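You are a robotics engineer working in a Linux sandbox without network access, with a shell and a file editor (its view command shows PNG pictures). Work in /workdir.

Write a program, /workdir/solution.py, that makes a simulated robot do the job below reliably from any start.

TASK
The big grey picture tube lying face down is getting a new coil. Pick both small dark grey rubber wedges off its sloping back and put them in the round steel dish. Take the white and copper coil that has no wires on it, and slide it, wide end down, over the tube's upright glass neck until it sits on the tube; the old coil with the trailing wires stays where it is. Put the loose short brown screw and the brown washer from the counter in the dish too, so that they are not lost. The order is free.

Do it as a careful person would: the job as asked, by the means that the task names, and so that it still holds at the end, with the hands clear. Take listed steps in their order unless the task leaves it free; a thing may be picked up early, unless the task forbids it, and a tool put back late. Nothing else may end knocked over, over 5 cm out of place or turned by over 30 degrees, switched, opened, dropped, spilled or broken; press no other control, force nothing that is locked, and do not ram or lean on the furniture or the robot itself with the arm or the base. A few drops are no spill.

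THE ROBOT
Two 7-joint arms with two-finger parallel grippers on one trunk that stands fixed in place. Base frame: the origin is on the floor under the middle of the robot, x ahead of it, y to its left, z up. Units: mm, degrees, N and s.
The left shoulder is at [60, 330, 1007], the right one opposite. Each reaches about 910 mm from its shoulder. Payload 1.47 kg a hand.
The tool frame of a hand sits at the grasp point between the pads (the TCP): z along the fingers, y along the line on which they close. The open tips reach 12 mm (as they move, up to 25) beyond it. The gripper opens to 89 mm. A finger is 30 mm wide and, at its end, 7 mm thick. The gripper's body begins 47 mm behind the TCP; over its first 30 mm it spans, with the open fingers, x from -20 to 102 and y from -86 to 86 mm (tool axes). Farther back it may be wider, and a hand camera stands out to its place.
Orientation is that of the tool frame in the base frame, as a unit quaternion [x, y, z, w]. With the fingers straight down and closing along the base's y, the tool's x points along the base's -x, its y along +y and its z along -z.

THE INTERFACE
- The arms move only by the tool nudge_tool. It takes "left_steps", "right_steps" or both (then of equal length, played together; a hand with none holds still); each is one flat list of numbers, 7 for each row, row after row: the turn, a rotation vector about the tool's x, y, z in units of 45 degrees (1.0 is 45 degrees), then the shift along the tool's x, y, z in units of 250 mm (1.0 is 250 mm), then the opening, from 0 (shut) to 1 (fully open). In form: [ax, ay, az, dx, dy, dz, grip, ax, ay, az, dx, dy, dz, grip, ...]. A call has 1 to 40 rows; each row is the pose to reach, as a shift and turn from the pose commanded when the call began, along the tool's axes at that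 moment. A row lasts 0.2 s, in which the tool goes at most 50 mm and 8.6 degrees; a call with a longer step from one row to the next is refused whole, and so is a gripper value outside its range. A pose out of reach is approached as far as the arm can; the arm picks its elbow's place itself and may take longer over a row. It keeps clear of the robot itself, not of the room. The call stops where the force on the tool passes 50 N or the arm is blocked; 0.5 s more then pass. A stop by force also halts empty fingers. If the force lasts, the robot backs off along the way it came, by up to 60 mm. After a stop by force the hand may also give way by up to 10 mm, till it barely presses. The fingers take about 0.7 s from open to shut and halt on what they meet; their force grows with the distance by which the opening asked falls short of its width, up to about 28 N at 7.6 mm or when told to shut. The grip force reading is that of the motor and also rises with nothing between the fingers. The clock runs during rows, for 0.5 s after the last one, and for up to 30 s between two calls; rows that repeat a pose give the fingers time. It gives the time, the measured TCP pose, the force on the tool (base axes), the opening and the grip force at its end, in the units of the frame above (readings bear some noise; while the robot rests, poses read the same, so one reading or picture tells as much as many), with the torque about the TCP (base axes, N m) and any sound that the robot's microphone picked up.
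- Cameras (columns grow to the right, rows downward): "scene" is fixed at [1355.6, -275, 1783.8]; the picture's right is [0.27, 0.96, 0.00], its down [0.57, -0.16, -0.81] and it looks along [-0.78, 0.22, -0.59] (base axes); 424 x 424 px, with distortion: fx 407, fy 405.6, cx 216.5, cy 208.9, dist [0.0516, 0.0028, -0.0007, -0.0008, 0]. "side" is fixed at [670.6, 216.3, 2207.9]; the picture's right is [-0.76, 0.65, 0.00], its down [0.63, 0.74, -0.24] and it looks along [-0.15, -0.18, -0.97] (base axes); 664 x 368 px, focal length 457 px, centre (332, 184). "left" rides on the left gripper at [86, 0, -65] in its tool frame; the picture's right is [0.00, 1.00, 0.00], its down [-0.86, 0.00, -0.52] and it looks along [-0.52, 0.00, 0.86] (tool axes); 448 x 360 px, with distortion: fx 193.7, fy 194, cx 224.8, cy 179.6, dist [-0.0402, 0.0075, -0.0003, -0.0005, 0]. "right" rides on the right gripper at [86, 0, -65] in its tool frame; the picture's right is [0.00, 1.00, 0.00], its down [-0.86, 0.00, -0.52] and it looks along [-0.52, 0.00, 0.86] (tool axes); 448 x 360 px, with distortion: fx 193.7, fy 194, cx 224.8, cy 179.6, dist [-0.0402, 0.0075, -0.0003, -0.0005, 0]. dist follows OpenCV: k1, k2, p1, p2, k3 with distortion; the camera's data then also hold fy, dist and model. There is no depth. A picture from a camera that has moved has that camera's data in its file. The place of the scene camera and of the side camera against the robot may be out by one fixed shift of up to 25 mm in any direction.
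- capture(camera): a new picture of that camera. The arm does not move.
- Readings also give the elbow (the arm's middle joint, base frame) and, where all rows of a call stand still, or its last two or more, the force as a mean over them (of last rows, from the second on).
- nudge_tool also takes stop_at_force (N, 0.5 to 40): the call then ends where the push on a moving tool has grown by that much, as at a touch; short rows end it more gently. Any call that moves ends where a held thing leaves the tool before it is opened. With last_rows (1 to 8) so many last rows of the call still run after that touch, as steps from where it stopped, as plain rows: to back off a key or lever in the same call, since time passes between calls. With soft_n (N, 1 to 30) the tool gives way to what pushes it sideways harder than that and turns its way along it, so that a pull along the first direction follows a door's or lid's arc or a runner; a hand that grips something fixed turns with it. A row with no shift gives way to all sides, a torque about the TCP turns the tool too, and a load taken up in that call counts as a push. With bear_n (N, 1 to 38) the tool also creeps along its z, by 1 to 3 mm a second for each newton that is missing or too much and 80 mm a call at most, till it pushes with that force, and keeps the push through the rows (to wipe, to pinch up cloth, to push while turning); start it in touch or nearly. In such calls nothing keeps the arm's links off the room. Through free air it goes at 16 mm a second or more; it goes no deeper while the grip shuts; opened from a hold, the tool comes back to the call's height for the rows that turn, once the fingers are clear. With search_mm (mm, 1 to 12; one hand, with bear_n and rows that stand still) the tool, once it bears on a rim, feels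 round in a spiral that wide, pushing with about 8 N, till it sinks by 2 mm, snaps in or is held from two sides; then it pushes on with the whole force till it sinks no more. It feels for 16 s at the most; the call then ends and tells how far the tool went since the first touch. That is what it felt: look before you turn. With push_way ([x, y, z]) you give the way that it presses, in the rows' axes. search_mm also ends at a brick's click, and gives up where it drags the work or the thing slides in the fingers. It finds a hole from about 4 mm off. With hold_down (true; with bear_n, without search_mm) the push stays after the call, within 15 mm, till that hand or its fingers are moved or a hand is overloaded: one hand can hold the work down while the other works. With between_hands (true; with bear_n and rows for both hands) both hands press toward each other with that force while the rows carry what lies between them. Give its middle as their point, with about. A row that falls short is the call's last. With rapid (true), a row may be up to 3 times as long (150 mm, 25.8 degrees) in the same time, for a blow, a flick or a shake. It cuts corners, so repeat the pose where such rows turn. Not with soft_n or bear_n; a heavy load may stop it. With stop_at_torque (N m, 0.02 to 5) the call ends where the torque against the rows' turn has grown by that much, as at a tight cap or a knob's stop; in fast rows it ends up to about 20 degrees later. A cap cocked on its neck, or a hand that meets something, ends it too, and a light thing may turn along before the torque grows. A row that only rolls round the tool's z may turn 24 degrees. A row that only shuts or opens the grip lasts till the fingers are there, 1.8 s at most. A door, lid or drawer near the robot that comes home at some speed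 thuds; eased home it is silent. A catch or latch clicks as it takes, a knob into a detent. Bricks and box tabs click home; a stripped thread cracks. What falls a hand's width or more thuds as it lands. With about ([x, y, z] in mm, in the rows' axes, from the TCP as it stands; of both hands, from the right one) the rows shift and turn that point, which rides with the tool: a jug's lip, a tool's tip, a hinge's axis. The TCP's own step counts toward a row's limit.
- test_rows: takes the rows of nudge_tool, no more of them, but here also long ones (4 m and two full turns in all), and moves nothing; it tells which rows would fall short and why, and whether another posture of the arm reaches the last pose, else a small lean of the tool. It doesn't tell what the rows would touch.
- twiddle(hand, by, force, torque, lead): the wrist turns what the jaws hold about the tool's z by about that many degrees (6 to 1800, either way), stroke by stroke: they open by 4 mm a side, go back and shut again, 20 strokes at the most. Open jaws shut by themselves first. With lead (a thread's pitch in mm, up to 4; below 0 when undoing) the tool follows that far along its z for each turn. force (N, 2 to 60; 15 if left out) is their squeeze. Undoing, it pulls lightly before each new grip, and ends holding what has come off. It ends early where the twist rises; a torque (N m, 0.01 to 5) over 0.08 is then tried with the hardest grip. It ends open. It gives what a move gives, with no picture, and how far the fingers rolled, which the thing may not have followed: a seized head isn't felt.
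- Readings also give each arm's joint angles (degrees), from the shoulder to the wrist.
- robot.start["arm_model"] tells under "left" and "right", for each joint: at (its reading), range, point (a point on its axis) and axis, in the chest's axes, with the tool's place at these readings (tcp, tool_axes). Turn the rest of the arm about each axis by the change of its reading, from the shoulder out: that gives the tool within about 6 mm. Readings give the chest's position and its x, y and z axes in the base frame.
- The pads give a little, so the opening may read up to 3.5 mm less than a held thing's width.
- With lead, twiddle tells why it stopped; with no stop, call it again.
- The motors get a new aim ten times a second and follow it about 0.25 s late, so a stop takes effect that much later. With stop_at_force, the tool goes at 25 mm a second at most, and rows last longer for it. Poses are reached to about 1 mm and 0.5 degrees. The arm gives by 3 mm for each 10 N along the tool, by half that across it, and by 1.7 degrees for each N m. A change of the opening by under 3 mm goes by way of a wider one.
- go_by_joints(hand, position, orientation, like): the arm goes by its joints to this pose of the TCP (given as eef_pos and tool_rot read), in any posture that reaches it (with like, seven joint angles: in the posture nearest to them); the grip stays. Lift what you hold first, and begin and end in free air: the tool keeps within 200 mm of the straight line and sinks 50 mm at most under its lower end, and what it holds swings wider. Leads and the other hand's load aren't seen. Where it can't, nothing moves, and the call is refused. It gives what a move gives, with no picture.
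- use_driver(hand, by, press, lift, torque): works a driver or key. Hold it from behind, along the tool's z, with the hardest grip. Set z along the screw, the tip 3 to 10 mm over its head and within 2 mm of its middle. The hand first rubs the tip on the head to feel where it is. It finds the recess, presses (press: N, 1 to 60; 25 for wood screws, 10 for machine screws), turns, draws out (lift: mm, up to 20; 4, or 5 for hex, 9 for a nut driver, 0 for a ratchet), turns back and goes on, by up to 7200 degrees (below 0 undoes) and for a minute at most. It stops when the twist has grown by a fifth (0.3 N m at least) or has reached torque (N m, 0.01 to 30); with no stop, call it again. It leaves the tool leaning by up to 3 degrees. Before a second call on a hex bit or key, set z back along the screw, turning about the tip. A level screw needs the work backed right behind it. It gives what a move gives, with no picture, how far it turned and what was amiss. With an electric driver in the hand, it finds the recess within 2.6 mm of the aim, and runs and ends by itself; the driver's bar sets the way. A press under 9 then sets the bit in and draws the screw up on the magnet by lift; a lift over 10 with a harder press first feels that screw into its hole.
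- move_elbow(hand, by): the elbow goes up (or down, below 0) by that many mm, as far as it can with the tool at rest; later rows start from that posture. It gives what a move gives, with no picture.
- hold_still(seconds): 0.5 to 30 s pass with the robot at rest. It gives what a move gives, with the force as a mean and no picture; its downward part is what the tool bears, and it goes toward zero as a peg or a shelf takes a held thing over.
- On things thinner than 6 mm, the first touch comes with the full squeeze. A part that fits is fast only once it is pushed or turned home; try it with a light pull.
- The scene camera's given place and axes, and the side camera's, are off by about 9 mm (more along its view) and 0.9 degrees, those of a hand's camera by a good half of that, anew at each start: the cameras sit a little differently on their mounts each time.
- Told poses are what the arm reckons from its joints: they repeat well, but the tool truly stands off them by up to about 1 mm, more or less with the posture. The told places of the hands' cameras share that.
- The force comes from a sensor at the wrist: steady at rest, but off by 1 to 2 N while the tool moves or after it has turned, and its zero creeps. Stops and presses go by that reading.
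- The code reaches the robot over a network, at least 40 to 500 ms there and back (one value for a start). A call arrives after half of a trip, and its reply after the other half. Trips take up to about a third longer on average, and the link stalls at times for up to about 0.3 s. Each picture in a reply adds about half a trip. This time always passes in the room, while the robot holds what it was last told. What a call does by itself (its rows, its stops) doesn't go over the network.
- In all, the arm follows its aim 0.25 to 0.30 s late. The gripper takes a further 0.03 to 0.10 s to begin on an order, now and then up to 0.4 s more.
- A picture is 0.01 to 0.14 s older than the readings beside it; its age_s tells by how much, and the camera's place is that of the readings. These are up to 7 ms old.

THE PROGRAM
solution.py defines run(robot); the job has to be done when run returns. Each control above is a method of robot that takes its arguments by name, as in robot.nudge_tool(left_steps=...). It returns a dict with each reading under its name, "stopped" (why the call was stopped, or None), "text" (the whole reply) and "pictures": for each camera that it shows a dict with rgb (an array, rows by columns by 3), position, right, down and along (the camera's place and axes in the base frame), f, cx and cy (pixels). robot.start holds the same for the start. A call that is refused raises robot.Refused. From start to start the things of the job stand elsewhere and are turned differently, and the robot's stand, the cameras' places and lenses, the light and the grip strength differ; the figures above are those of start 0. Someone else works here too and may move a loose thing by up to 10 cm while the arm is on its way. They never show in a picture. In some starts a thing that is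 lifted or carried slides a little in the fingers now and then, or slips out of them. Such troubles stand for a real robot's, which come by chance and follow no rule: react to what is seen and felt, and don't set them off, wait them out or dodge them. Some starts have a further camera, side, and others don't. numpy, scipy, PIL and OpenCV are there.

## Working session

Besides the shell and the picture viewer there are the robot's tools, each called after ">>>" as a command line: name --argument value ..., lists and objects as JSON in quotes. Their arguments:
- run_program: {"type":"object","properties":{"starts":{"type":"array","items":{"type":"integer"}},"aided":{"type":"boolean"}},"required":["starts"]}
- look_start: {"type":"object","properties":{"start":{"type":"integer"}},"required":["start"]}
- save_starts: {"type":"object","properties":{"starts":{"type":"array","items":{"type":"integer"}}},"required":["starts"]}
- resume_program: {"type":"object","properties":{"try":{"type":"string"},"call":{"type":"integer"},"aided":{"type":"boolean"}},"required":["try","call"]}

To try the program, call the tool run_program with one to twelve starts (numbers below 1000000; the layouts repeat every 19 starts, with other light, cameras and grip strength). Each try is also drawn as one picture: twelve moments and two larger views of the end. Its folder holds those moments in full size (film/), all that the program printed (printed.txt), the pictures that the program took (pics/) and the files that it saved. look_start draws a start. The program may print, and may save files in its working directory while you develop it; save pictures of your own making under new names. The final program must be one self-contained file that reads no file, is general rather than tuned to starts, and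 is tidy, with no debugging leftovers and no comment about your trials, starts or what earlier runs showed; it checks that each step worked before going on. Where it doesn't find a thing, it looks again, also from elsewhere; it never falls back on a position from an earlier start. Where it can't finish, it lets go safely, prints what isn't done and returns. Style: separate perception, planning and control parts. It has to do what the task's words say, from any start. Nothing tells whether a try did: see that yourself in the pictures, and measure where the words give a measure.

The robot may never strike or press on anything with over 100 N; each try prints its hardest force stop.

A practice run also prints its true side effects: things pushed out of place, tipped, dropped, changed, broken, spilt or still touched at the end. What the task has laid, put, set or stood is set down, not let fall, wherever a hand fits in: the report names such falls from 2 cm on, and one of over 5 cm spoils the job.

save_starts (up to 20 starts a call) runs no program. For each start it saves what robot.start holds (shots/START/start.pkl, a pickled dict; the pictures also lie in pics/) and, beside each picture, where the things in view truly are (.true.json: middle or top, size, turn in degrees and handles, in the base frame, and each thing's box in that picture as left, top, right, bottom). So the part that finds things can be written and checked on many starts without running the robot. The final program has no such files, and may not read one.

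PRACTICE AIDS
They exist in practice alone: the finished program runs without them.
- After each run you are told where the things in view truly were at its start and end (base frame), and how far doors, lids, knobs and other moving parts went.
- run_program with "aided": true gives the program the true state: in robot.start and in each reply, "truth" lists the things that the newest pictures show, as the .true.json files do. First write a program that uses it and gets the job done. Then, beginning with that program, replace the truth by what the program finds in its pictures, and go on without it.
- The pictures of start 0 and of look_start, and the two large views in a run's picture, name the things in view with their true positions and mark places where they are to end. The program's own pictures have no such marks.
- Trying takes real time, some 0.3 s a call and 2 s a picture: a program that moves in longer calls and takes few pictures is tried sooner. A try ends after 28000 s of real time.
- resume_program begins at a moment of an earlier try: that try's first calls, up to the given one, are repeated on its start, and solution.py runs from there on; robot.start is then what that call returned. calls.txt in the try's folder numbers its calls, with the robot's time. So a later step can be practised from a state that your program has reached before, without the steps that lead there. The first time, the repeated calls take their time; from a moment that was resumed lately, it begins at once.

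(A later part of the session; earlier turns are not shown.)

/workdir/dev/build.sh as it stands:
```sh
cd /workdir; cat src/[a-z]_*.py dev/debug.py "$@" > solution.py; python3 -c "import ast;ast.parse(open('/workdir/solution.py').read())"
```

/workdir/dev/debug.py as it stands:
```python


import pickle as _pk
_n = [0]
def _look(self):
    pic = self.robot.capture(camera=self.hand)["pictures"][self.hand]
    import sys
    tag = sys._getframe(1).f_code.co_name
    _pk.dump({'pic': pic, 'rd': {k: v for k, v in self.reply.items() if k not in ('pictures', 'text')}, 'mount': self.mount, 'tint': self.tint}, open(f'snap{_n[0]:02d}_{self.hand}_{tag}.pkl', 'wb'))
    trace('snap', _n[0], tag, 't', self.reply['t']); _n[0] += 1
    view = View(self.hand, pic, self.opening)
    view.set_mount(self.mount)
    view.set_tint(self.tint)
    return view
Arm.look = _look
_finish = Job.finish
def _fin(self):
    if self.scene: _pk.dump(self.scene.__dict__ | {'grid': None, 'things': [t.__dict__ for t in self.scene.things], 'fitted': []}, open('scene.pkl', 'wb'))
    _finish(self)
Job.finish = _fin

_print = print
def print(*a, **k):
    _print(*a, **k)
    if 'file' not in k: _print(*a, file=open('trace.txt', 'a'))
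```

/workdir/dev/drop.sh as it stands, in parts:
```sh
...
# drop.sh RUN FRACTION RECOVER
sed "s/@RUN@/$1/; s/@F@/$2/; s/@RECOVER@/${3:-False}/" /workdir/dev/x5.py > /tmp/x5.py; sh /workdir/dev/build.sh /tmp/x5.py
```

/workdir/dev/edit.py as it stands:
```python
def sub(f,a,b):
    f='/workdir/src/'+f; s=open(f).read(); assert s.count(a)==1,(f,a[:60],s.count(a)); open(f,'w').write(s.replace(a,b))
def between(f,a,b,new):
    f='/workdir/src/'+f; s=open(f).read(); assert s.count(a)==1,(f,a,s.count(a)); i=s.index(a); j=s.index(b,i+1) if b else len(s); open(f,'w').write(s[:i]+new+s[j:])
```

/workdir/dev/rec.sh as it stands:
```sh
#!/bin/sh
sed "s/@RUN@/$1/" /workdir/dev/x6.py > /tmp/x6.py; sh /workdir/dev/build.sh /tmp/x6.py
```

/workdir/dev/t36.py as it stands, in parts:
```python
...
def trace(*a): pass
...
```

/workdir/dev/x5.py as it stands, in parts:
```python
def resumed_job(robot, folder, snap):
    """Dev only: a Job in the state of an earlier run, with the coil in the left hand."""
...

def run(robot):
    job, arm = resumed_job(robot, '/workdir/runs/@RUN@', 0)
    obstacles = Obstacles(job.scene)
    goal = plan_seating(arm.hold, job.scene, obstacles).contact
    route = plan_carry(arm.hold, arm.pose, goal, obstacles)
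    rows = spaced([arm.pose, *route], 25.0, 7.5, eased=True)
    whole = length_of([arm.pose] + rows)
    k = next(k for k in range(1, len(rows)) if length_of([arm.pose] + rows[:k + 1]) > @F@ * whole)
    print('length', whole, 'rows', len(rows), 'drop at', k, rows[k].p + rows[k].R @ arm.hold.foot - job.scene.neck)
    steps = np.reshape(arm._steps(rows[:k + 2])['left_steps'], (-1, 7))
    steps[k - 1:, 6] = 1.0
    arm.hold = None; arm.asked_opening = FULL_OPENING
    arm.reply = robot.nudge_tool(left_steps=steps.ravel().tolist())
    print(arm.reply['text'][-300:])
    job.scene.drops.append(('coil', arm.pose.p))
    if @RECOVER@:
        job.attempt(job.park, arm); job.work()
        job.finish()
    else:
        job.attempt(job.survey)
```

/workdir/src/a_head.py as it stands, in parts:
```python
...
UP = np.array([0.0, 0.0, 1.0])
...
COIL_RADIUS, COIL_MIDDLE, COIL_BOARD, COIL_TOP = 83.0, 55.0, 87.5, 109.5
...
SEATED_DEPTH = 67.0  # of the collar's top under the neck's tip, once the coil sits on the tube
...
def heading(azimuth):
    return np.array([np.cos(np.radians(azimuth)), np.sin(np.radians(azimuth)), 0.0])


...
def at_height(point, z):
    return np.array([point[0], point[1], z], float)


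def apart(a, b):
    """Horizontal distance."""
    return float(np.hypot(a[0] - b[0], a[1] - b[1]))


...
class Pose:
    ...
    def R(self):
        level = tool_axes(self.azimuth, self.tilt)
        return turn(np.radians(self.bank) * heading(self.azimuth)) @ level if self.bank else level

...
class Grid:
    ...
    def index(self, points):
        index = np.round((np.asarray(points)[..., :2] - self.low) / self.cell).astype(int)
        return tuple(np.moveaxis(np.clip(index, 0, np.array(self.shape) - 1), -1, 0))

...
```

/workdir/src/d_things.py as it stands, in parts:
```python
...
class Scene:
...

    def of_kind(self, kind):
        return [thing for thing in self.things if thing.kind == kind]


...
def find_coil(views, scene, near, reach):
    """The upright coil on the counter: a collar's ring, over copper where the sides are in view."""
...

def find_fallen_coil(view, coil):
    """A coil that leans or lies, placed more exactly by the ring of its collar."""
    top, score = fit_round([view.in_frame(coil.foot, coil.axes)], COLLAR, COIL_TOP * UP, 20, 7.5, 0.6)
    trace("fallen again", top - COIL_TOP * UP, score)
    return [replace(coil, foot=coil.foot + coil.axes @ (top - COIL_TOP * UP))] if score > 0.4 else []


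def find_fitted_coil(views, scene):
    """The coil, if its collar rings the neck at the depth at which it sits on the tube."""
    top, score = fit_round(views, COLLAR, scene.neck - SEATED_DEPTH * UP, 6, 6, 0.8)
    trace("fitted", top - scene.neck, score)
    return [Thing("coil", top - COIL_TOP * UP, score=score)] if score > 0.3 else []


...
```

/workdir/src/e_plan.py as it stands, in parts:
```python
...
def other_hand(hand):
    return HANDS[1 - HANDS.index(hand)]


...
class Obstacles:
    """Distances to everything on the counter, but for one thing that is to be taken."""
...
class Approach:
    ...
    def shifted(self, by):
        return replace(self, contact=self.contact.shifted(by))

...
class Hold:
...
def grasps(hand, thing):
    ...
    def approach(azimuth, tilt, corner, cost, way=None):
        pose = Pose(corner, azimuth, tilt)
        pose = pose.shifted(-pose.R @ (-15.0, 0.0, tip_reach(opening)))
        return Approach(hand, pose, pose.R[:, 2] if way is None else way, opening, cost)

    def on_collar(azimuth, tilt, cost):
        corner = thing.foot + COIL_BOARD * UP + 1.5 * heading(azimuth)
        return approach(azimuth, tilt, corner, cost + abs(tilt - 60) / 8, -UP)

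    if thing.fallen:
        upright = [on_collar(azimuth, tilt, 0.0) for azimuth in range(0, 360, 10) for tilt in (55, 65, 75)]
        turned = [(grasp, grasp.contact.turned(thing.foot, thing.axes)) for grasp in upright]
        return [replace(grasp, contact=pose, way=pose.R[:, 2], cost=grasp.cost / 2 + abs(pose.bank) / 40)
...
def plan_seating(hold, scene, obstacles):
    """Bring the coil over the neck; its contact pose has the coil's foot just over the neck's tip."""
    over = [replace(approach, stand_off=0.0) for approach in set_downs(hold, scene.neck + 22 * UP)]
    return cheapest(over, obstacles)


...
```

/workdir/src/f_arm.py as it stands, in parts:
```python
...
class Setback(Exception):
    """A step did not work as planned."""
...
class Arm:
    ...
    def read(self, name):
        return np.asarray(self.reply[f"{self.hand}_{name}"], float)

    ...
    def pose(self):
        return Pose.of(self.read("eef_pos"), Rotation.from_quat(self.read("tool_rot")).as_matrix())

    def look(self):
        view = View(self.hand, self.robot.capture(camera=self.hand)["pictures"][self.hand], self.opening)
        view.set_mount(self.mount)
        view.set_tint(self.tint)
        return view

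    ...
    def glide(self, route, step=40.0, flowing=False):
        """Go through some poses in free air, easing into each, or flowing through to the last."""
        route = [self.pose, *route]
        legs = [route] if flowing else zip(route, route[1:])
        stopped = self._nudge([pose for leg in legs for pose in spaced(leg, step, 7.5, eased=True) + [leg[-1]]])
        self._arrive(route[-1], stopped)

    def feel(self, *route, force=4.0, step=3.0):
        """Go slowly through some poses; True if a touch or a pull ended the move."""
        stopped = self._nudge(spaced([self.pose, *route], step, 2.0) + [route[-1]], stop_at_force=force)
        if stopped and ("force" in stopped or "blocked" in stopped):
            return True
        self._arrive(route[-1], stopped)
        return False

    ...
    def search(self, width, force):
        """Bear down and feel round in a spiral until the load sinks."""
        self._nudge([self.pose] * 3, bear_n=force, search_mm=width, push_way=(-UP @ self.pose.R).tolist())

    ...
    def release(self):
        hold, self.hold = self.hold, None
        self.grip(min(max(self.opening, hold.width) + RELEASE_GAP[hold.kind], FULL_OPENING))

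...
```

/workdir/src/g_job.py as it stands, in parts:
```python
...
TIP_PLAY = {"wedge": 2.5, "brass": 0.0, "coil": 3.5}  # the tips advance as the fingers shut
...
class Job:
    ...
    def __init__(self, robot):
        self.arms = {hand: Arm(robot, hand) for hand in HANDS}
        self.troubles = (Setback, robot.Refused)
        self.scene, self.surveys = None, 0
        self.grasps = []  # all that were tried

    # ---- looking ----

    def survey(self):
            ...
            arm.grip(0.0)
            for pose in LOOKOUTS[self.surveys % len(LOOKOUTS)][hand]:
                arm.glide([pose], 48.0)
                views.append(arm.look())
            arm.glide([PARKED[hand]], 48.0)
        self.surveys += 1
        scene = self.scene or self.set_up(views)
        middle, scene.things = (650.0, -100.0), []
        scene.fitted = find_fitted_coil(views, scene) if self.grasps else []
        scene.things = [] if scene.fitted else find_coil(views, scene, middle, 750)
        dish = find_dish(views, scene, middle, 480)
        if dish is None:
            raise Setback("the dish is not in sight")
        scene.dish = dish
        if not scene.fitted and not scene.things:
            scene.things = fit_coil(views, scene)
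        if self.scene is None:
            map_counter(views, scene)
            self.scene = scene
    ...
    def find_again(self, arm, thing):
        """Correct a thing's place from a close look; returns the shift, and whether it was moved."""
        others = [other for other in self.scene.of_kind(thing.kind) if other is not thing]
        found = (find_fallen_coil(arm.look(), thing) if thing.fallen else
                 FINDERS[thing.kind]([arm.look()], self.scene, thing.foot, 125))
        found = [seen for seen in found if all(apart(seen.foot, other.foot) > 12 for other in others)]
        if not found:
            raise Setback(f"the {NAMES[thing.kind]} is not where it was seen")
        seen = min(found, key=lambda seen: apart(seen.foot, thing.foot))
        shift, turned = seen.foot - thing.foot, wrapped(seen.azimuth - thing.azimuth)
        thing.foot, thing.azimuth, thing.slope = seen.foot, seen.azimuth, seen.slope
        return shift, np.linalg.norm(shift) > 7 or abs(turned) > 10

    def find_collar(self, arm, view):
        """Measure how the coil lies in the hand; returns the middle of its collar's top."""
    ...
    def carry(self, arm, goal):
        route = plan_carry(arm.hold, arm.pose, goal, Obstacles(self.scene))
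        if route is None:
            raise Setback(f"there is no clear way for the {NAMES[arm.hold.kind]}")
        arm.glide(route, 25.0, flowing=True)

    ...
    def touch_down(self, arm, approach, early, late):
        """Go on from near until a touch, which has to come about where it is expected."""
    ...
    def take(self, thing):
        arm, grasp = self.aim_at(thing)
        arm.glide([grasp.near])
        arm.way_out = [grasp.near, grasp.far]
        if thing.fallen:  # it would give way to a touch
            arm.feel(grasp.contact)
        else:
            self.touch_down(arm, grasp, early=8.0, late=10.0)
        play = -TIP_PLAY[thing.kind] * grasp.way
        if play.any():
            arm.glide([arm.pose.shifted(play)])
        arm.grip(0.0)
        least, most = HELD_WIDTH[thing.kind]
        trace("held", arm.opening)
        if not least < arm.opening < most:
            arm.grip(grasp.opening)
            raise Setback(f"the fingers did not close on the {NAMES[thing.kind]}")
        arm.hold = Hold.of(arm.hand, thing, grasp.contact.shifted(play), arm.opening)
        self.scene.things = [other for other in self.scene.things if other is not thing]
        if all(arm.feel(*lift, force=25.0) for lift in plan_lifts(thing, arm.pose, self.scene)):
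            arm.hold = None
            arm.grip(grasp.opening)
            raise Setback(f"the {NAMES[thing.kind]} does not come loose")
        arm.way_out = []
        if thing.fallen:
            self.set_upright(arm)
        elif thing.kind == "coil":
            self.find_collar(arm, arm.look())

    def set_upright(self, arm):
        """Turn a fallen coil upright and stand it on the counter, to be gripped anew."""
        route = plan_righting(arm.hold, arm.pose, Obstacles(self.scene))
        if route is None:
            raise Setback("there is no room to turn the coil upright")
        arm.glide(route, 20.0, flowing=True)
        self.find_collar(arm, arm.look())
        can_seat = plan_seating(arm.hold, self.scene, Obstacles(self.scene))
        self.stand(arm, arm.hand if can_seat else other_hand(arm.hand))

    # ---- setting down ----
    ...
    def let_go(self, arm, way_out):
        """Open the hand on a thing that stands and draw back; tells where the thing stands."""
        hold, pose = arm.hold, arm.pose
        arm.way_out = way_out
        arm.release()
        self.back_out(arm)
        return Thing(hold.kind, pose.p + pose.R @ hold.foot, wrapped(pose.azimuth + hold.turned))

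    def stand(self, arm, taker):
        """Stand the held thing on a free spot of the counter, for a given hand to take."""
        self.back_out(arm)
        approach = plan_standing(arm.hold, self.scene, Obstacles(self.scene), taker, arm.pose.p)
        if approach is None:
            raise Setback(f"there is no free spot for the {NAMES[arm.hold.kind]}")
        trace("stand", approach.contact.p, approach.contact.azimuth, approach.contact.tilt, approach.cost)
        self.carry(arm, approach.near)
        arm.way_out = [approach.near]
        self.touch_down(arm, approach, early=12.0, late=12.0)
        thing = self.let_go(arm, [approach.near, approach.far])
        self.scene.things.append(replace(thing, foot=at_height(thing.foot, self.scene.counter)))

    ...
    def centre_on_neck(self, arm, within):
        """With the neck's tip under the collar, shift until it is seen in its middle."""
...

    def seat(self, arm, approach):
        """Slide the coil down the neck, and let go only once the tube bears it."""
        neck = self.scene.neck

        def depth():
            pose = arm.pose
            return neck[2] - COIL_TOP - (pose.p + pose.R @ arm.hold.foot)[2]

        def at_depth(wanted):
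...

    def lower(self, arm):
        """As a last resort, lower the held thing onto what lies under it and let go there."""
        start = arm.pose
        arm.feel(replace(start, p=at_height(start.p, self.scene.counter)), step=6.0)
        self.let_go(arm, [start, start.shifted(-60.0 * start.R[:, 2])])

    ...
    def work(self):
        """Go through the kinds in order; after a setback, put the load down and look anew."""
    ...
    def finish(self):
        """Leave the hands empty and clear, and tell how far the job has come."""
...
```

```bash
cd /workdir && python3 - <<'E'
exec(open('dev/edit.py').read())
sub('d_things.py','COLLAR, COIL_TOP * UP, 20, 7.5, 0.6)','COLLAR, COIL_TOP * UP, 20, 0, 0.6)')
sub('d_things.py','(top - COIL_TOP * UP))] if score > 0.4 else []','(top - COIL_TOP * UP))] if score > 0.35 else []')
sub('e_plan.py','''    def on_collar(azimuth, tilt, cost):
        corner = thing.foot + COIL_BOARD * UP + 1.5 * heading(azimuth)
        return approach(azimuth, tilt, corner, cost + abs(tilt - 60) / 8, -UP)

    if thing.fallen:
        upright = [on_collar(azimuth, tilt, 0.0) for azimuth in range(0, 360, 10) for tilt in (55, 65, 75)]
''','''    def on_collar(azimuth, tilt, cost, past=1.5, sunk=0.0):
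        corner = thing.foot + (COIL_BOARD - sunk) * UP + past * heading(azimuth)
        return approach(azimuth, tilt, corner, cost + abs(tilt - 60) / 8, -UP)

    if thing.fallen:
        upright = [on_collar(azimuth, tilt, 0.0, past, 5.0) for azimuth in range(0, 360, 10)
                   for tilt, past in ((55, 1.5), (65, 5.5), (75, 9.5))]
''')
sub('g_job.py','''        if thing.fallen:  # it would give way to a touch
            arm.feel(grasp.contact)
        else:
            self.touch_down(arm, grasp, early=8.0, late=10.0)
        play = -TIP_PLAY[thing.kind] * grasp.way
        if play.any():
''','''        play = -TIP_PLAY[thing.kind] * grasp.way * (not thing.fallen)
        if thing.fallen:  # it gives way to a touch
            arm.feel(grasp.contact)
        else:
            self.touch_down(arm, grasp, early=8.0, late=10.0)
        if play.any():
''')
E
sh dev/rec.sh 026_start35; ls runs | tail -20
```

```text
032_start43
032_start44
032_start45
032_start46
033_start37
033_start46
033_start47
033_start48
033_start49
033_start50
033_start51
033_start52
033_start53
033_start54
033_start55
033_start56
034_start37
035_start35
036_start35
037_start35
```

>>> resume_program --try "029_start35" --call 99

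```text
start 35: the program ran to its end; ended at 598 s after 199 calls; force stops 0; side effects: spare yoke was dropped, not set down; picture: runs/038_start35/film.png
truly, at the start (base frame, mm): rubber wedge middle [573.0, 227.0, 1050.0], turned 163.0 degrees; steel parts dish middle [505.0, -166.0, 921.0], turned 29.0 degrees; rubber wedge middle [626.0, 116.0, 1052.0], turned -112.0 degrees; spare yoke middle [720.0, -195.0, 955.0], turned -101.0 degrees; picture tube middle [687.0, 196.0, 1066.0], turned -90.0 degrees; tube screw middle [582.0, -436.0, 911.0], turned -121.0 degrees; tube washer middle [498.0, -357.0, 901.0], turned 59.0 degrees; lid middle [640.0, -605.0, 1110.0], turned -90.0 degrees
truly, at the end (base frame, mm): rubber wedge middle [532.0, -166.0, 921.0], turned 134.0 degrees; steel parts dish middle [505.0, -166.0, 921.0], turned 29.0 degrees; rubber wedge middle [486.0, -179.0, 920.0], turned -161.0 degrees; spare yoke middle [660.0, 200.0, 1109.0], turned 157.0 degrees; picture tube middle [687.0, 196.0, 1066.0], turned -90.0 degrees; tube screw middle [578.0, -449.0, 911.0], turned -122.0 degrees; tube washer middle [498.0, -357.0, 901.0], turned 59.0 degrees; lid middle [640.0, -605.0, 1110.0], turned -90.0 degrees
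Setback: the coil slipped out of the fingers.
Setback: the touch came -14 mm from where it was expected.
Setback: the touch came -14 mm from where it was expected.
Setback: the touch came -13 mm from where it was expected.
Setback: the coil slipped out of the fingers.
Setback: the coil slipped out of the fingers.
Done: the coil sits on the tube; the wedges, the screw and the washer are in the dish.
```

```bash
cd /workdir && grep -v "^snap" runs/038_start35/trace.txt | cut -c1-170 | grep -v "^   [lr] .* 0.0 \[" | head -170; cat runs/038_start35/printed.txt
```

```text
fitted [  2.9   4.5 -70. ] 0.11
coil [ 667.2 -328.5 1009.1] 0.18
dish [ 505.3 -165.9] 0.62
copper [ 619.7 -365.5] 1.56
fallen [ 646.9 -339.2  951.8  268.   115.3] -0.46
survey [('coil', [645.0, -389.0, 978.0])] {'wedge': [1080.0, 1080.0], 'brass': [450.0, 450.0]}
grasp coil left [ 646.7 -295.7  937.8] 100.73 -43.15 1.89
   l [ 590.9 -218.  1020.4] 101 -43 73.3 [-1.9 -2.1  2.6] 
fallen again [1.6 3.8 0. ] 0.58
   l [ 632.9 -275.5  958.7] 101 -43 73.3 [-0.2  0.  -0.4] 
fallen again [-1.6 -2.6  0. ] 0.58
   l [ 631.2 -274.2  960.4] 101 -43 73.3 [-0.7  0.1  0. ] 
   l [ 645.6 -295.6  938.6] 100 -43 73.3 [-0.2  0.3  0.5] stopped in row 13 (left hand): the force on the tool changed by as much as was asked; the 
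held 60.0
   l [ 645.6 -295.5  963.5] 100 -43 59.7 [ 0.1  0.  -4.7] 
Setback: the coil slipped out of the fingers.
   l [ 358.1  399.2 1349.5] 0 45 77.9 [ 1.8  2.5 -2.4] 
fitted [  6.8   0.9 -73. ] 0.11
coil [ 726.7 -395.3 1009.1] 0.19
dish [ 505.  -166.3] 0.63
copper [ 724.9 -384.1] 1.3
fallen [ 682.2 -370.3  952.7  290.3  114.4] -0.39
survey [('coil', [700.0, -417.0, 978.0])] {'wedge': [1080.0, 1080.0], 'brass': [450.0, 450.0]}
grasp coil right [ 667.  -329.2  939.8] 110.36 -39.39 0.94
   r [ 639.  -255.  1037.4] 110 -39 73.3 [0.2 2.1 0.3] 
fallen again [1.4 0.9 0. ] 0.66
   r [ 660.9 -307.4  967.1] 111 -39 73.3 [-0.1  0.   0. ] 
fallen again [-0.6  1.9  0. ] 0.72
   r [ 661.1 -307.5  965.3] 110 -40 73.3 [ 0.  -0.1 -0.1] 
   r [ 668.6 -329.3  938.1] 110 -39 73.3 [-0.3  1.4 -0.1] 
held 53.6
   r [ 669.2 -330.3  962.7] 110 -39 53.6 [-0.2 -0.1 -4.8] 
   r [ 682.9 -367.  1059.7] 1 71 51.7 [ 0.4 -2.5 -5. ] 
   r [ 680.7 -370.7 1060.2] -4 75 51.7 [ 0.3 -2.7 -5.1] 
collar [-1.6 -1.4 -4.5] 0.88
stand [ 605.9 -370.5 1005.6] -4.38 75.0 2.87
   r [ 606.7 -370.9 1031. ] -4 75 51.7 [ 0.3 -2.5 -5.2] 
   r [ 606.6 -370.6 1019.8] -4 75 51.7 [ 0.3  0.1 -2.2] stopped in row 6 (right hand): the force on the tool changed by as much as was asked; the 
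touch True -14.18
   r [ 606.3 -370.6 1019.7] -4 75 51.7 [ 0.2  0.  -1.3] stopped in row 3 (right hand): the force on the tool changed by as much as was asked; the 
touch True -14.08
Setback: the touch came -14 mm from where it was expected.
   r [ 605.  -370.9 1029.7] -4 75 51.7 [-0.1  0.1 -5. ] 
stand [ 602.9 -370.5 1005.6] -4.41 75.0 2.75
   r [ 603.5 -370.7 1031.3] -4 75 51.7 [ 0.  -0.3 -5. ] 
   r [ 603.5 -369.8 1019.2] -4 75 51.7 [ 0.2  0.6 -1.8] stopped in row 7 (right hand): the force on the tool changed by as much as was asked; the 
touch True -13.58
   r [ 603.3 -369.8 1019.3] -4 75 51.7 [ 0.2  0.5 -0.7] stopped in row 3 (right hand): the force on the tool changed by as much as was asked; the 
touch True -13.68
Setback: the touch came -14 mm from where it was expected.
   r [ 602.9 -370.8 1029.4] -5 75 51.7 [-0.2  0.1 -4.7] 
stand [ 599.9 -370.5 1005.6] -4.43 75.0 2.75
   r [ 599.8 -370.7 1031. ] -4 75 51.7 [ 0.1 -0.2 -4.6] 
   r [ 600.2 -370.3 1018.9] -4 75 51.7 [-0.1  0.4 -1.7] stopped in row 7 (right hand): the force on the tool changed by as much as was asked; the 
touch True -13.28
   r [ 600.7 -370.5 1019. ] -4 75 51.7 [-0.1  0.2 -2.2] stopped in row 3 (right hand): the force on the tool changed by as much as was asked; the 
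touch True -13.38
Setback: the touch came -13 mm from where it was expected.
   r [ 600.3 -370.1 1018.8] -4 75 51.7 [ 0.3  0.6 -1.9] stopped in row 2 (right hand): the force on the tool changed by as much as was asked; the 
   r [ 542.6 -365.9 1034.2] -5 75 71.1 [ 0.3 -0.1 -0.2] 
   r [ 359.4 -402.  1349.6] 0 45 71.1 [-0.2  0.2 -0.1] 
fitted [  2.4   2.4 -65.5] 0.15
coil [ 606.8 -374.1 1009.1] 0.83
dish [ 505.1 -166. ] 0.62
survey [('coil', [607.0, -374.0, 900.0])] {'wedge': [1080.0, 1080.0], 'brass': [450.0, 450.0]}
grasp coil left [ 601.8 -367.7 1008.1] -52.17 65 1.48
   l [ 551.4 -303.6 1082. ] -52 65 73.3 [ 1.6  2.1 -2.5] 
coil [ 607.4 -373.7 1009.1] 0.9
   l [ 602.1 -367.1 1045. ] -52 65 73.3 [ 0.3 -0.4  0.1] 
coil [ 606.9 -373.  1009.1] 0.97
   l [ 602.1 -367.1 1043.8] -52 65 73.3 [ 0.3 -0.1 -0.4] 
   l [ 602.2 -366.1 1012.2] -52 65 73.3 [ 0.1 -0.1  0.7] stopped in row 14 (left hand): the force on the tool changed by as much as was asked; the 
touch True -4.1
   l [ 602.  -366.2 1013. ] -52 65 73.3 [ 0.1 -0.1  0.9] stopped in row 3 (left hand): the force on the tool changed by as much as was asked; the c
touch True -4.9
   l [ 601.6 -366.2 1016.2] -52 65 73.3 [-0.3 -0.1 -0.2] 
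held 60.8
   l [ 602.3 -365.7 1041.3] -52 65 60.8 [-0.2  0.  -4.4] 
collar [ 4.2  1.3 -3. ] 0.97
Setback: the coil slipped out of the fingers.
   l [ 360.8  399.6 1352.1] 0 45 78.3 [-0.1  0.6  1.1] 
fitted [  9.2   5.  -73. ] 0.1
coil [ 591.3  -60.9 1009.1] 0.18
dish [ 504.2 -167. ] 0.37
copper [575.1 -76. ] 2.07
fallen [ 613.5 -110.6  976.4  206.4   22.4] -0.62
survey [('coil', [595.0, -120.0, 929.0])] {'wedge': [1080.0, 1080.0], 'brass': [450.0, 450.0]}
grasp coil left [ 626.5 -103.6 1025.8] 20.48 42.74 0.37
   l [ 543.3 -130.1 1118.3] 20 42 73.3 [-0.2  0.9  1.1] 
fallen again [-3.1 -2.2  0. ] 0.72
   l [ 600.8 -113.1 1053.2] 21 43 73.3 [ 0.  -0.4 -0.1] 
fallen again [1.2 0.2 0. ] 0.9
   l [ 600.8 -113.  1053.1] 21 43 73.3 [ 0.  -0.3  0.3] 
   l [ 624.5 -105.5 1030.4] 21 43 73.3 [ 0.6 -0.1  0.8] stopped in row 14 (left hand): the force on the tool changed by as much as was asked; the 
held 55.5
   l [ 624.7 -106.7 1055.5] 21 43 52.1 [ 0.8 -2.7 -7.6] 
   l [ 609.4 -111.2 1127.5] -39 64 52.1 [ 0.4 -0.8 -5.7] 
collar [ 2.1 -2.4 -7.5] 0.85
stand [ 691.6 -164.3 1010.6] -25.97 65.0 4.36
   l [ 691.8 -164.3 1035.7] -26 65 52.1 [ 0.3 -0.6 -6.1] 
   l [ 690.8 -164.2 1018.6] -26 65 51.7 [-0.1 -0.1 -4.6] stopped in row 8 (left hand): the force on the tool changed by as much as was asked; the c
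touch True -8.04
   l [ 692.  -163.7 1015.5] -26 65 51.7 [ 0.6  0.1 -5. ] stopped in row 4 (left hand): the force on the tool changed by as much as was asked; the c
touch True -4.94
   l [ 617.8 -128.5 1073.2] -26 65 73.3 [0.5 0.  0.1] 
grasp coil left [ 692.9 -164.7 1008.9] -25.92 60 0.07
   l [ 623.  -130.4 1090.5] -26 60 73.3 [0.2 0.2 0.4] 
coil [ 699.7 -167.9 1009.1] 0.86
grasp coil left [ 694.  -165.2 1008.9] -25.9 60 0.07
   l [ 623.6 -130.9 1090.7] -26 60 73.3 [ 0.2 -0.1  0.4] 
coil [ 699.5 -168.1 1009.1] 0.85
   l [ 695.  -165.2 1044.3] -26 60 73.3 [-0.1  0.   0.1] 
coil [ 699.9 -168.1 1009.1] 0.98
   l [ 694.2 -165.8 1044.5] -26 60 73.3 [0.3 0.2 0. ] 
   l [ 693.9 -165.1 1009.4] -26 60 73.3 [ 0.1 -0.2  1. ] stopped in row 15 (left hand): the force on the tool changed by as much as was asked; the 
touch True -0.54
   l [ 693.8 -165.2 1012.2] -26 60 73.3 [-0.3 -0.3 -0.2] 
held 51.7
   l [ 693.9 -165.3 1037.1] -26 60 51.7 [ 0.   0.2 -4.5] 
collar [-0.3 -1.   0. ] 0.97
   l [ 653.9  201.9 1366.5] -12 60 51.7 [ 0.2  0.1 -4.6] 
collar [-0.4 -0.2  0. ] 0.95
   l [ 653.6  202.3 1366.4] -12 60 51.7 [ 0.2  0.3 -4.6] 
Setback: the coil slipped out of the fingers.
   l [ 653.2  202.4 1366.8] -12 60 69.2 [-0.3  0.1 -0.1] 
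   l [ 360.2  401.  1349.5] 0 45 69.2 [-0.5 -0.1  0.7] 
fitted [  0.3  -0.4 -68.5] 0.5
dish [ 505.3 -166. ] 0.62
survey [] {'wedge': [1080.0, 1080.0], 'brass': [450.0, 450.0]}
Done: the coil sits on the tube; the wedges, the screw and the washer are in the dish.
Setback: the coil slipped out of the fingers.
Setback: the touch came -14 mm from where it was expected.
Setback: the touch came -14 mm from where it was expected.
Setback: the touch came -13 mm from where it was expected.
Setback: the coil slipped out of the fingers.
Setback: the coil slipped out of the fingers.
Done: the coil sits on the tube; the wedges, the screw and the washer are in the dish.
```

View /workdir/runs/038_start35/film.png

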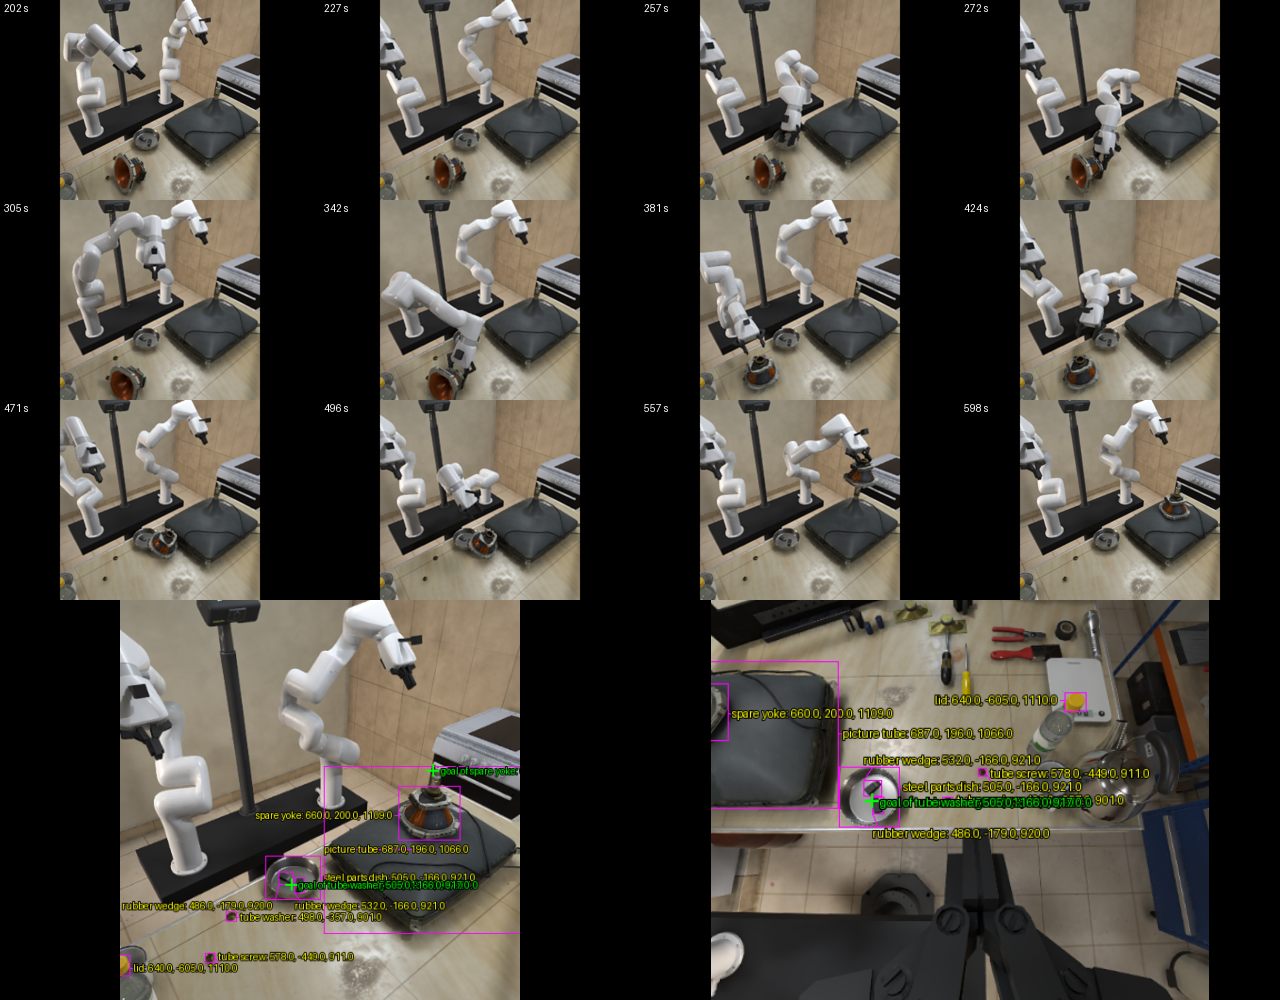

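```bash
cd /workdir && python3 - <<'E'
exec(open('dev/edit.py').read())
# righted coil may hang askew
sub('g_job.py','''        self.stand(arm, arm.hand if can_seat else other_hand(arm.hand))
''','''        self.stand(arm, arm.hand if can_seat else other_hand(arm.hand), early=30.0)
''')
sub('g_job.py','''    def stand(self, arm, taker):''','''    def stand(self, arm, taker, early=12.0):''')
sub('g_job.py','''self.touch_down(arm, approach, early=12.0, late=12.0)''','''self.touch_down(arm, approach, early, late=12.0)''')
# coil that slid down the neck by itself
sub('d_things.py','''    def of_kind(self, kind):''','''    def on_neck(self, thing):
        return thing.kind == "coil" and apart(thing.foot, self.neck) < 15

    def of_kind(self, kind):''')
sub('d_things.py','''def find_fallen_coil(view, coil):
    """A coil that leans or lies, placed more exactly by the ring of its collar."""''','''def find_fallen_coil(view, coil):
    """A coil that does not stand on the counter, placed more exactly by the ring of its collar."""''')
sub('g_job.py','''        self.grasps = []  # all that were tried
''','''        self.grasps = []  # all that were tried
        self.coil_seated = False  # whether a hand has felt the tube bear it
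''')
sub('g_job.py','''        scene.fitted = find_fitted_coil(views, scene) if self.grasps else []
        scene.things = [] if scene.fitted else find_coil(views, scene, middle, 750)
''','''        on_neck = find_fitted_coil(views, scene) if self.grasps else []
        scene.fitted = on_neck if self.coil_seated else []
        scene.things = [] if scene.fitted else on_neck or find_coil(views, scene, middle, 750)
''')
sub('g_job.py','''        found = (find_fallen_coil(arm.look(), thing) if thing.fallen else
''','''        found = (find_fallen_coil(arm.look(), thing) if thing.fallen or self.scene.on_neck(thing) else
''')
sub('g_job.py','''            self.set_upright(arm)
        elif thing.kind == "coil":
''','''            self.set_upright(arm)
        elif self.scene.on_neck(thing):
            self.seat_again(arm)
        elif thing.kind == "coil":
''')
between('g_job.py','    def seat(self, arm, approach):','    def lower(self, arm):','''    def depth(self, arm):
        """How far the top of the held coil is under the neck's tip."""
        return self.scene.neck[2] - COIL_TOP - (arm.pose.p + arm.pose.R @ arm.hold.foot)[2]

    def at_depth(self, arm, wanted):
        return arm.pose.shifted((self.depth(arm) - wanted) * UP)

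    def sink(self, arm):
        """Lower the coil on the neck; True if it comes to rest where the tube bears it."""
        touched = arm.feel(self.at_depth(arm, SEATED_DEPTH + 14.0), force=5.0)
        trace("sink", touched, self.depth(arm))
        return touched and abs(self.depth(arm) - SEATED_DEPTH) < 8.0

    def leave_seated(self, arm):
        self.coil_seated = True
        self.let_go(arm, [arm.pose.shifted(-90.0 * arm.pose.R[:, 2])])
        self.scene.fitted = find_fitted_coil([arm.look()], self.scene)
        if not self.scene.fitted:
            raise Setback("the coil is not to be seen on the tube")

    def seat(self, arm, approach):
        """Slide the coil down the neck, and let go only once the tube bears it."""
        self.carry(arm, approach.contact)
        top = self.find_collar(arm, arm.look())
        arm.glide([arm.pose.shifted(at_height(self.scene.neck - top, 0.0))])
        arm.way_out = [arm.pose]
        for attempt in range(4):
            for stage, within in ((-34.0, 1.5), (-8.0, 0.45)):
                arm.feel(self.at_depth(arm, stage), force=6.0, step=10.0)
                self.centre_on_neck(arm, within)
            seated = self.sink(arm)
            if not seated and self.depth(arm) < SEATED_DEPTH - 8.0:
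                if attempt > 0:
                    arm.search(width=4.0, force=6.0)
                seated = self.sink(arm)
            if seated:
                self.leave_seated(arm)
                return
            arm.glide([self.at_depth(arm, -36.0)], 10.0)
        raise Setback("the coil does not slide down the neck")

    def seat_again(self, arm):
        """A coil that fell down the neck has been eased up; slide it down until the tube bears it."""
        arm.way_out = [self.at_depth(arm, -COIL_TOP - 22.0)]
        if not (self.sink(arm) or self.sink(arm)):
            raise Setback("the coil does not slide down the neck")
        self.leave_seated(arm)

''')
E
sh dev/rec.sh 026_start35; tail -32 runs/038_start35/calls.txt | cut -c1-150
```

```text
267 542.8 s nudge_tool
268 544.0 s nudge_tool
269 546.0 s nudge_tool
270 548.7 s nudge_tool
271 548.9 s capture
272 557.4 s nudge_tool
273 557.5 s capture
274 558.9 s nudge_tool
275 562.1 s nudge_tool
276 563.6 s nudge_tool
277 565.3 s nudge_tool
278 568.7 s nudge_tool
279 570.3 s nudge_tool
280 572.6 s nudge_tool
281 572.8 s capture
282 575.9 s nudge_tool
283 576.1 s capture
284 578.3 s nudge_tool
285 578.5 s capture
286 581.2 s nudge_tool
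287 581.4 s capture
288 583.6 s nudge_tool
289 584.5 s nudge_tool
290 586.3 s nudge_tool
291 586.5 s capture
292 588.7 s nudge_tool
293 588.9 s capture
294 591.6 s nudge_tool
295 591.8 s capture
296 594.6 s nudge_tool
297 594.8 s capture
298 597.7 s nudge_tool
```

>>> resume_program --try "038_start35" --call 278

```text
start 35: the program ran to its end; ended at 689 s after 66 calls; force stops 0; side effects: none; picture: runs/039_start35/film.png
truly, at the start (base frame, mm): rubber wedge middle [573.0, 227.0, 1050.0], turned 163.0 degrees; steel parts dish middle [505.0, -166.0, 921.0], turned 29.0 degrees; rubber wedge middle [626.0, 116.0, 1052.0], turned -112.0 degrees; spare yoke middle [720.0, -195.0, 955.0], turned -101.0 degrees; picture tube middle [687.0, 196.0, 1066.0], turned -90.0 degrees; tube screw middle [582.0, -436.0, 911.0], turned -121.0 degrees; tube washer middle [498.0, -357.0, 901.0], turned 59.0 degrees; lid middle [640.0, -605.0, 1110.0], turned -90.0 degrees
truly, at the end (base frame, mm): rubber wedge middle [538.0, -167.0, 921.0], turned 125.0 degrees; steel parts dish middle [510.0, -162.0, 921.0], turned 20.0 degrees; rubber wedge middle [492.0, -175.0, 920.0], turned -167.0 degrees; spare yoke middle [660.0, 201.0, 1110.0], turned -124.0 degrees; picture tube middle [687.0, 196.0, 1066.0], turned -90.0 degrees; tube screw middle [537.0, -505.0, 911.0], turned 142.0 degrees; tube washer middle [498.0, -357.0, 901.0], turned 59.0 degrees; lid middle [640.0, -605.0, 1110.0], turned -90.0 degrees
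Done: the coil sits on the tube; the wedges, the screw and the washer are in the dish.
```

```bash
cd /workdir && grep -v "^snap" runs/039_start35/trace.txt | cut -c1-170 | grep -v "^   [lr] .* 0.0 \[" | head -90
```

```text
fitted [ -3.4 -11.1 -61. ] 0.11
coil [ 626.  -409.6 1009.1] 0.9
dish [ 510.2 -162.3] 0.63
survey [('coil', [626.0, -410.0, 900.0])] {'wedge': [1080.0, 1080.0], 'brass': [450.0, 450.0]}
grasp coil right [ 619.8 -408.8 1008.9] -8.01 60 0.0
   r [ 541.9 -397.3 1089.4] -8 60 73.3 [-0.4  0.5  0.3] 
coil [ 626.  -409.4 1009.1] 0.94
   r [ 620.4 -409.1 1045. ] -8 60 73.3 [-0.1  0.  -0.1] 
coil [ 625.9 -409.4 1009.1] 0.92
   r [ 619.1 -408.8 1044.6] -8 60 73.3 [ 0.  -0.1 -0.4] 
   r [ 619.6 -408.6 1009.6] -8 60 73.3 [0.4 0.1 1.1] stopped in row 15 (right hand): the force on the tool changed by as much as was asked; the
touch True -0.74
   r [ 619.7 -408.5 1012.7] -8 60 73.3 [ 0.   0.  -0.1] 
held 58.5
   r [ 619.8 -408.2 1037.5] -8 60 58.1 [ 0.2  0.  -4.5] 
collar [1.  1.1 0. ] 0.94
stand [ 519.8 -354.9 1012.4] -2.94 60.0 4.32
   r [ 519.2 -355.1 1037. ] -3 60 58.1 [-0.2 -0.2 -4.6] 
   r [ 520.3 -354.6 1014.8] -3 61 58.1 [ 0.  -0.2 -2.9] stopped in row 10 (right hand): the force on the tool changed by as much as was asked; the
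touch True -2.44
   r [ 441.6 -351.6 1082.5] -3 60 76.4 [0.2 0.1 0. ] 
grasp coil left [ 525.1 -348.6 1008.9] -55.58 60 0.0
   r [ 360.4 -400.  1350.2] 0 45 76.4 [0.2 0.1 0.1] 
   l [ 480.9 -284.7 1090. ] -55 60 73.3 [-2.6 -0.9  1.2] 
coil [ 528.3 -351.6 1009.1] 0.98
   l [ 524.7 -346.2 1044.6] -55 60 73.3 [-0.1  0.1 -0.3] 
coil [ 528.6 -351.9 1009.1] 0.98
   l [ 525.5 -346.4 1045.4] -55 60 73.3 [-0.2 -0.1  0. ] 
   l [ 525.4 -346.8 1009. ] -56 60 73.3 [0.4 0.  0.7] stopped in row 16 (left hand): the force on the tool changed by as much as was asked; the 
touch True -0.14
   l [ 525.1 -346.9 1012.1] -56 60 73.3 [0.2 0.1 0.1] 
held 53.6
   l [ 525.9 -346.7 1036.8] -56 60 53.6 [ 0.1 -0.7 -5. ] 
collar [0.1 0.8 0. ] 0.94
   l [ 648.6  176.9 1365.5] -14 60 53.6 [ 1.1  0.2 -5.3] 
   l [ 654.3  200.1 1365.7] -13 60 53.6 [ 0.6  0.3 -5.2] 
collar [ 0.2 -0.7  0. ] 0.94
   l [ 654.5  201.5 1366.7] -13 60 53.6 [ 0.8  0.2 -5.1] 
   l [ 654.5  201.2 1268.1] -13 60 53.6 [-0.3  0.4 -4.6] 
collar [0.2 0.1 0. ] 0.96
tip [ -0.6  -0.1 -33.2] 0.92
   l [ 654.8  201.5 1242.9] -13 60 53.6 [-0.3 -0.2 -5.1] 
collar [ 0.1 -0.1  0. ] 0.95
tip [-0.9 -0.3 -8. ] 0.93
   l [ 654.   201.1 1242.6] -12 60 53.6 [-0.1 -0.2 -5.2] 
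collar [-0.4  0.1  0. ] 0.95
tip [-0.1 -0.  -7.7] 0.95
   l [ 653.6  201.8 1167.7] -13 60 53.6 [ 0.  -0.6 -3. ] stopped in row 29 (left hand): the force on the tool changed by as much as was asked; the 
sink True 67.16
   l [ 577.7  218.4 1212.5] -12 60 71.1 [0.  0.3 0.3] 
fitted [ -3.2   1.2 -62.5] 0.66
   l [ 359.5  400.2 1350.3] 0 45 71.1 [-0.2  0.4  0.1] 
Done: the coil sits on the tube; the wedges, the screw and the washer are in the dish.
```

```bash
cd /workdir && python3 - <<'E'
s=open('dev/x5.py').read()
s=s[:s.index('def run(robot):')].replace('@RUN@','026_start35')+'''def run(robot):
    job, arm = resumed_job(robot, '/workdir/runs/026_start35', 0)
    approach = plan_seating(arm.hold, job.scene, Obstacles(job.scene))
    job.carry(arm, approach.contact)
    top = job.find_collar(arm, arm.look())
    arm.glide([arm.pose.shifted(at_height(job.scene.neck - top, 0.0))])
    arm.release()
    job.scene.drops.append(('coil', arm.pose.p))
    job.work()
    job.finish()
'''
open('dev/x7.py','w').write(s)
E
sh dev/build.sh dev/x7.py
```

```text
(no output)
```

>>> resume_program --try "026_start35" --call 76

```text
start 35: the program ran to its end; ended at 255 s after 50 calls; force stops 0; side effects: spare yoke was dropped, not set down; picture: runs/040_start35/film.png
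truly, at the start (base frame, mm): rubber wedge middle [573.0, 227.0, 1050.0], turned 163.0 degrees; steel parts dish middle [505.0, -166.0, 921.0], turned 29.0 degrees; rubber wedge middle [626.0, 116.0, 1052.0], turned -112.0 degrees; spare yoke middle [720.0, -195.0, 955.0], turned -101.0 degrees; picture tube middle [687.0, 196.0, 1066.0], turned -90.0 degrees; tube screw middle [582.0, -436.0, 911.0], turned -121.0 degrees; tube washer middle [498.0, -357.0, 901.0], turned 59.0 degrees; lid middle [640.0, -605.0, 1110.0], turned -90.0 degrees
truly, at the end (base frame, mm): rubber wedge middle [533.0, -166.0, 921.0], turned 134.0 degrees; steel parts dish middle [505.0, -166.0, 921.0], turned 29.0 degrees; rubber wedge middle [486.0, -179.0, 920.0], turned -161.0 degrees; spare yoke middle [660.0, 200.0, 1110.0], turned -77.0 degrees; picture tube middle [687.0, 196.0, 1066.0], turned -90.0 degrees; tube screw middle [582.0, -436.0, 911.0], turned -121.0 degrees; tube washer middle [498.0, -357.0, 901.0], turned 59.0 degrees; lid middle [640.0, -605.0, 1110.0], turned -90.0 degrees
Done: the coil sits on the tube; the wedges, the screw and the washer are in the dish.
```

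```bash
cd /workdir && grep -v "^snap" runs/040_start35/trace.txt | cut -c1-170 | grep -v "^   [lr] .* 0.0 \[" | head -90
```

```text
collar [ 1.6  1.4 -4.5] 0.98
   l [ 652.5  199.9 1365.8] -12 60 57.8 [ 0.2 -0.3 -5. ] 
collar [ 1.4 -0.4 -1.5] 0.97
   l [ 652.6  199.9 1365.8] -12 60 57.8 [ 0.1 -0.2 -5. ] 
fitted [  1.1  -0.2 -68.5] 0.51
dish [ 505.1 -165.6] 0.62
survey [('coil', [661.0, 200.0, 1054.0])] {'wedge': [1200.0, 1169.0], 'brass': [450.0, 450.0]}
grasp coil left [ 654.9  201.  1162.9] -12.23 60 0.0
   l [ 578.5  217.4 1243.6] -12 60 73.3 [-0.4  0.2 -0.4] 
fallen again [-0.4  0.8  0. ] 0.65
   l [ 654.4  201.9 1199.3] -12 60 73.3 [0.2 0.3 0. ] 
fallen again [-1.2 -0.5  0. ] 0.34
   l [ 578.9  219.8 1243.7] -13 60 73.3 [0.2 0.6 0.3] 
grasp coil left [ 654.5  201.9 1162.9] -12.16 60 0.0
   l [ 578.1  217.2 1243.5] -12 60 73.3 [ 0.6 -0.2  0.2] 
fallen again [ 0.4 -0.5  0. ] 0.66
   l [ 654.9  201.6 1199.1] -12 60 73.3 [ 0.2  0.5 -0.2] 
fallen again [-1.6  0.1  0. ] 0.31
   l [ 654.8  201.5 1198.8] -12 60 73.3 [0.2 0.  0.1] 
   l [ 654.7  202.1 1165. ] -12 60 73.3 [-0.4  0.4  0.6] stopped in row 15 (left hand): the force on the tool changed by as much as was asked; the 
touch True -2.14
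   l [ 654.3  202.3 1168.1] -12 60 73.3 [-0.2  0.3  0.3] 
held 59.7
   l [ 654.1  198.8 1189.8] -12 59 59.7 [-3.3 -3.4 -5.8] 
   l [ 653.9  199.1 1168.4] -13 60 59.7 [-2.3 -2.2 -2.2] stopped in row 9 (left hand): the force on the tool changed by as much as was asked; the c
sink True 66.49
   l [ 578.   215.5 1213.7] -13 59 77.9 [0.4 0.  0. ] 
fitted [ -2.    1.3 -62.5] 0.67
   l [ 359.5  399.2 1350.7] 0 45 77.9 [-0.3  0.1  0.5] 
Done: the coil sits on the tube; the wedges, the screw and the washer are in the dish.
```

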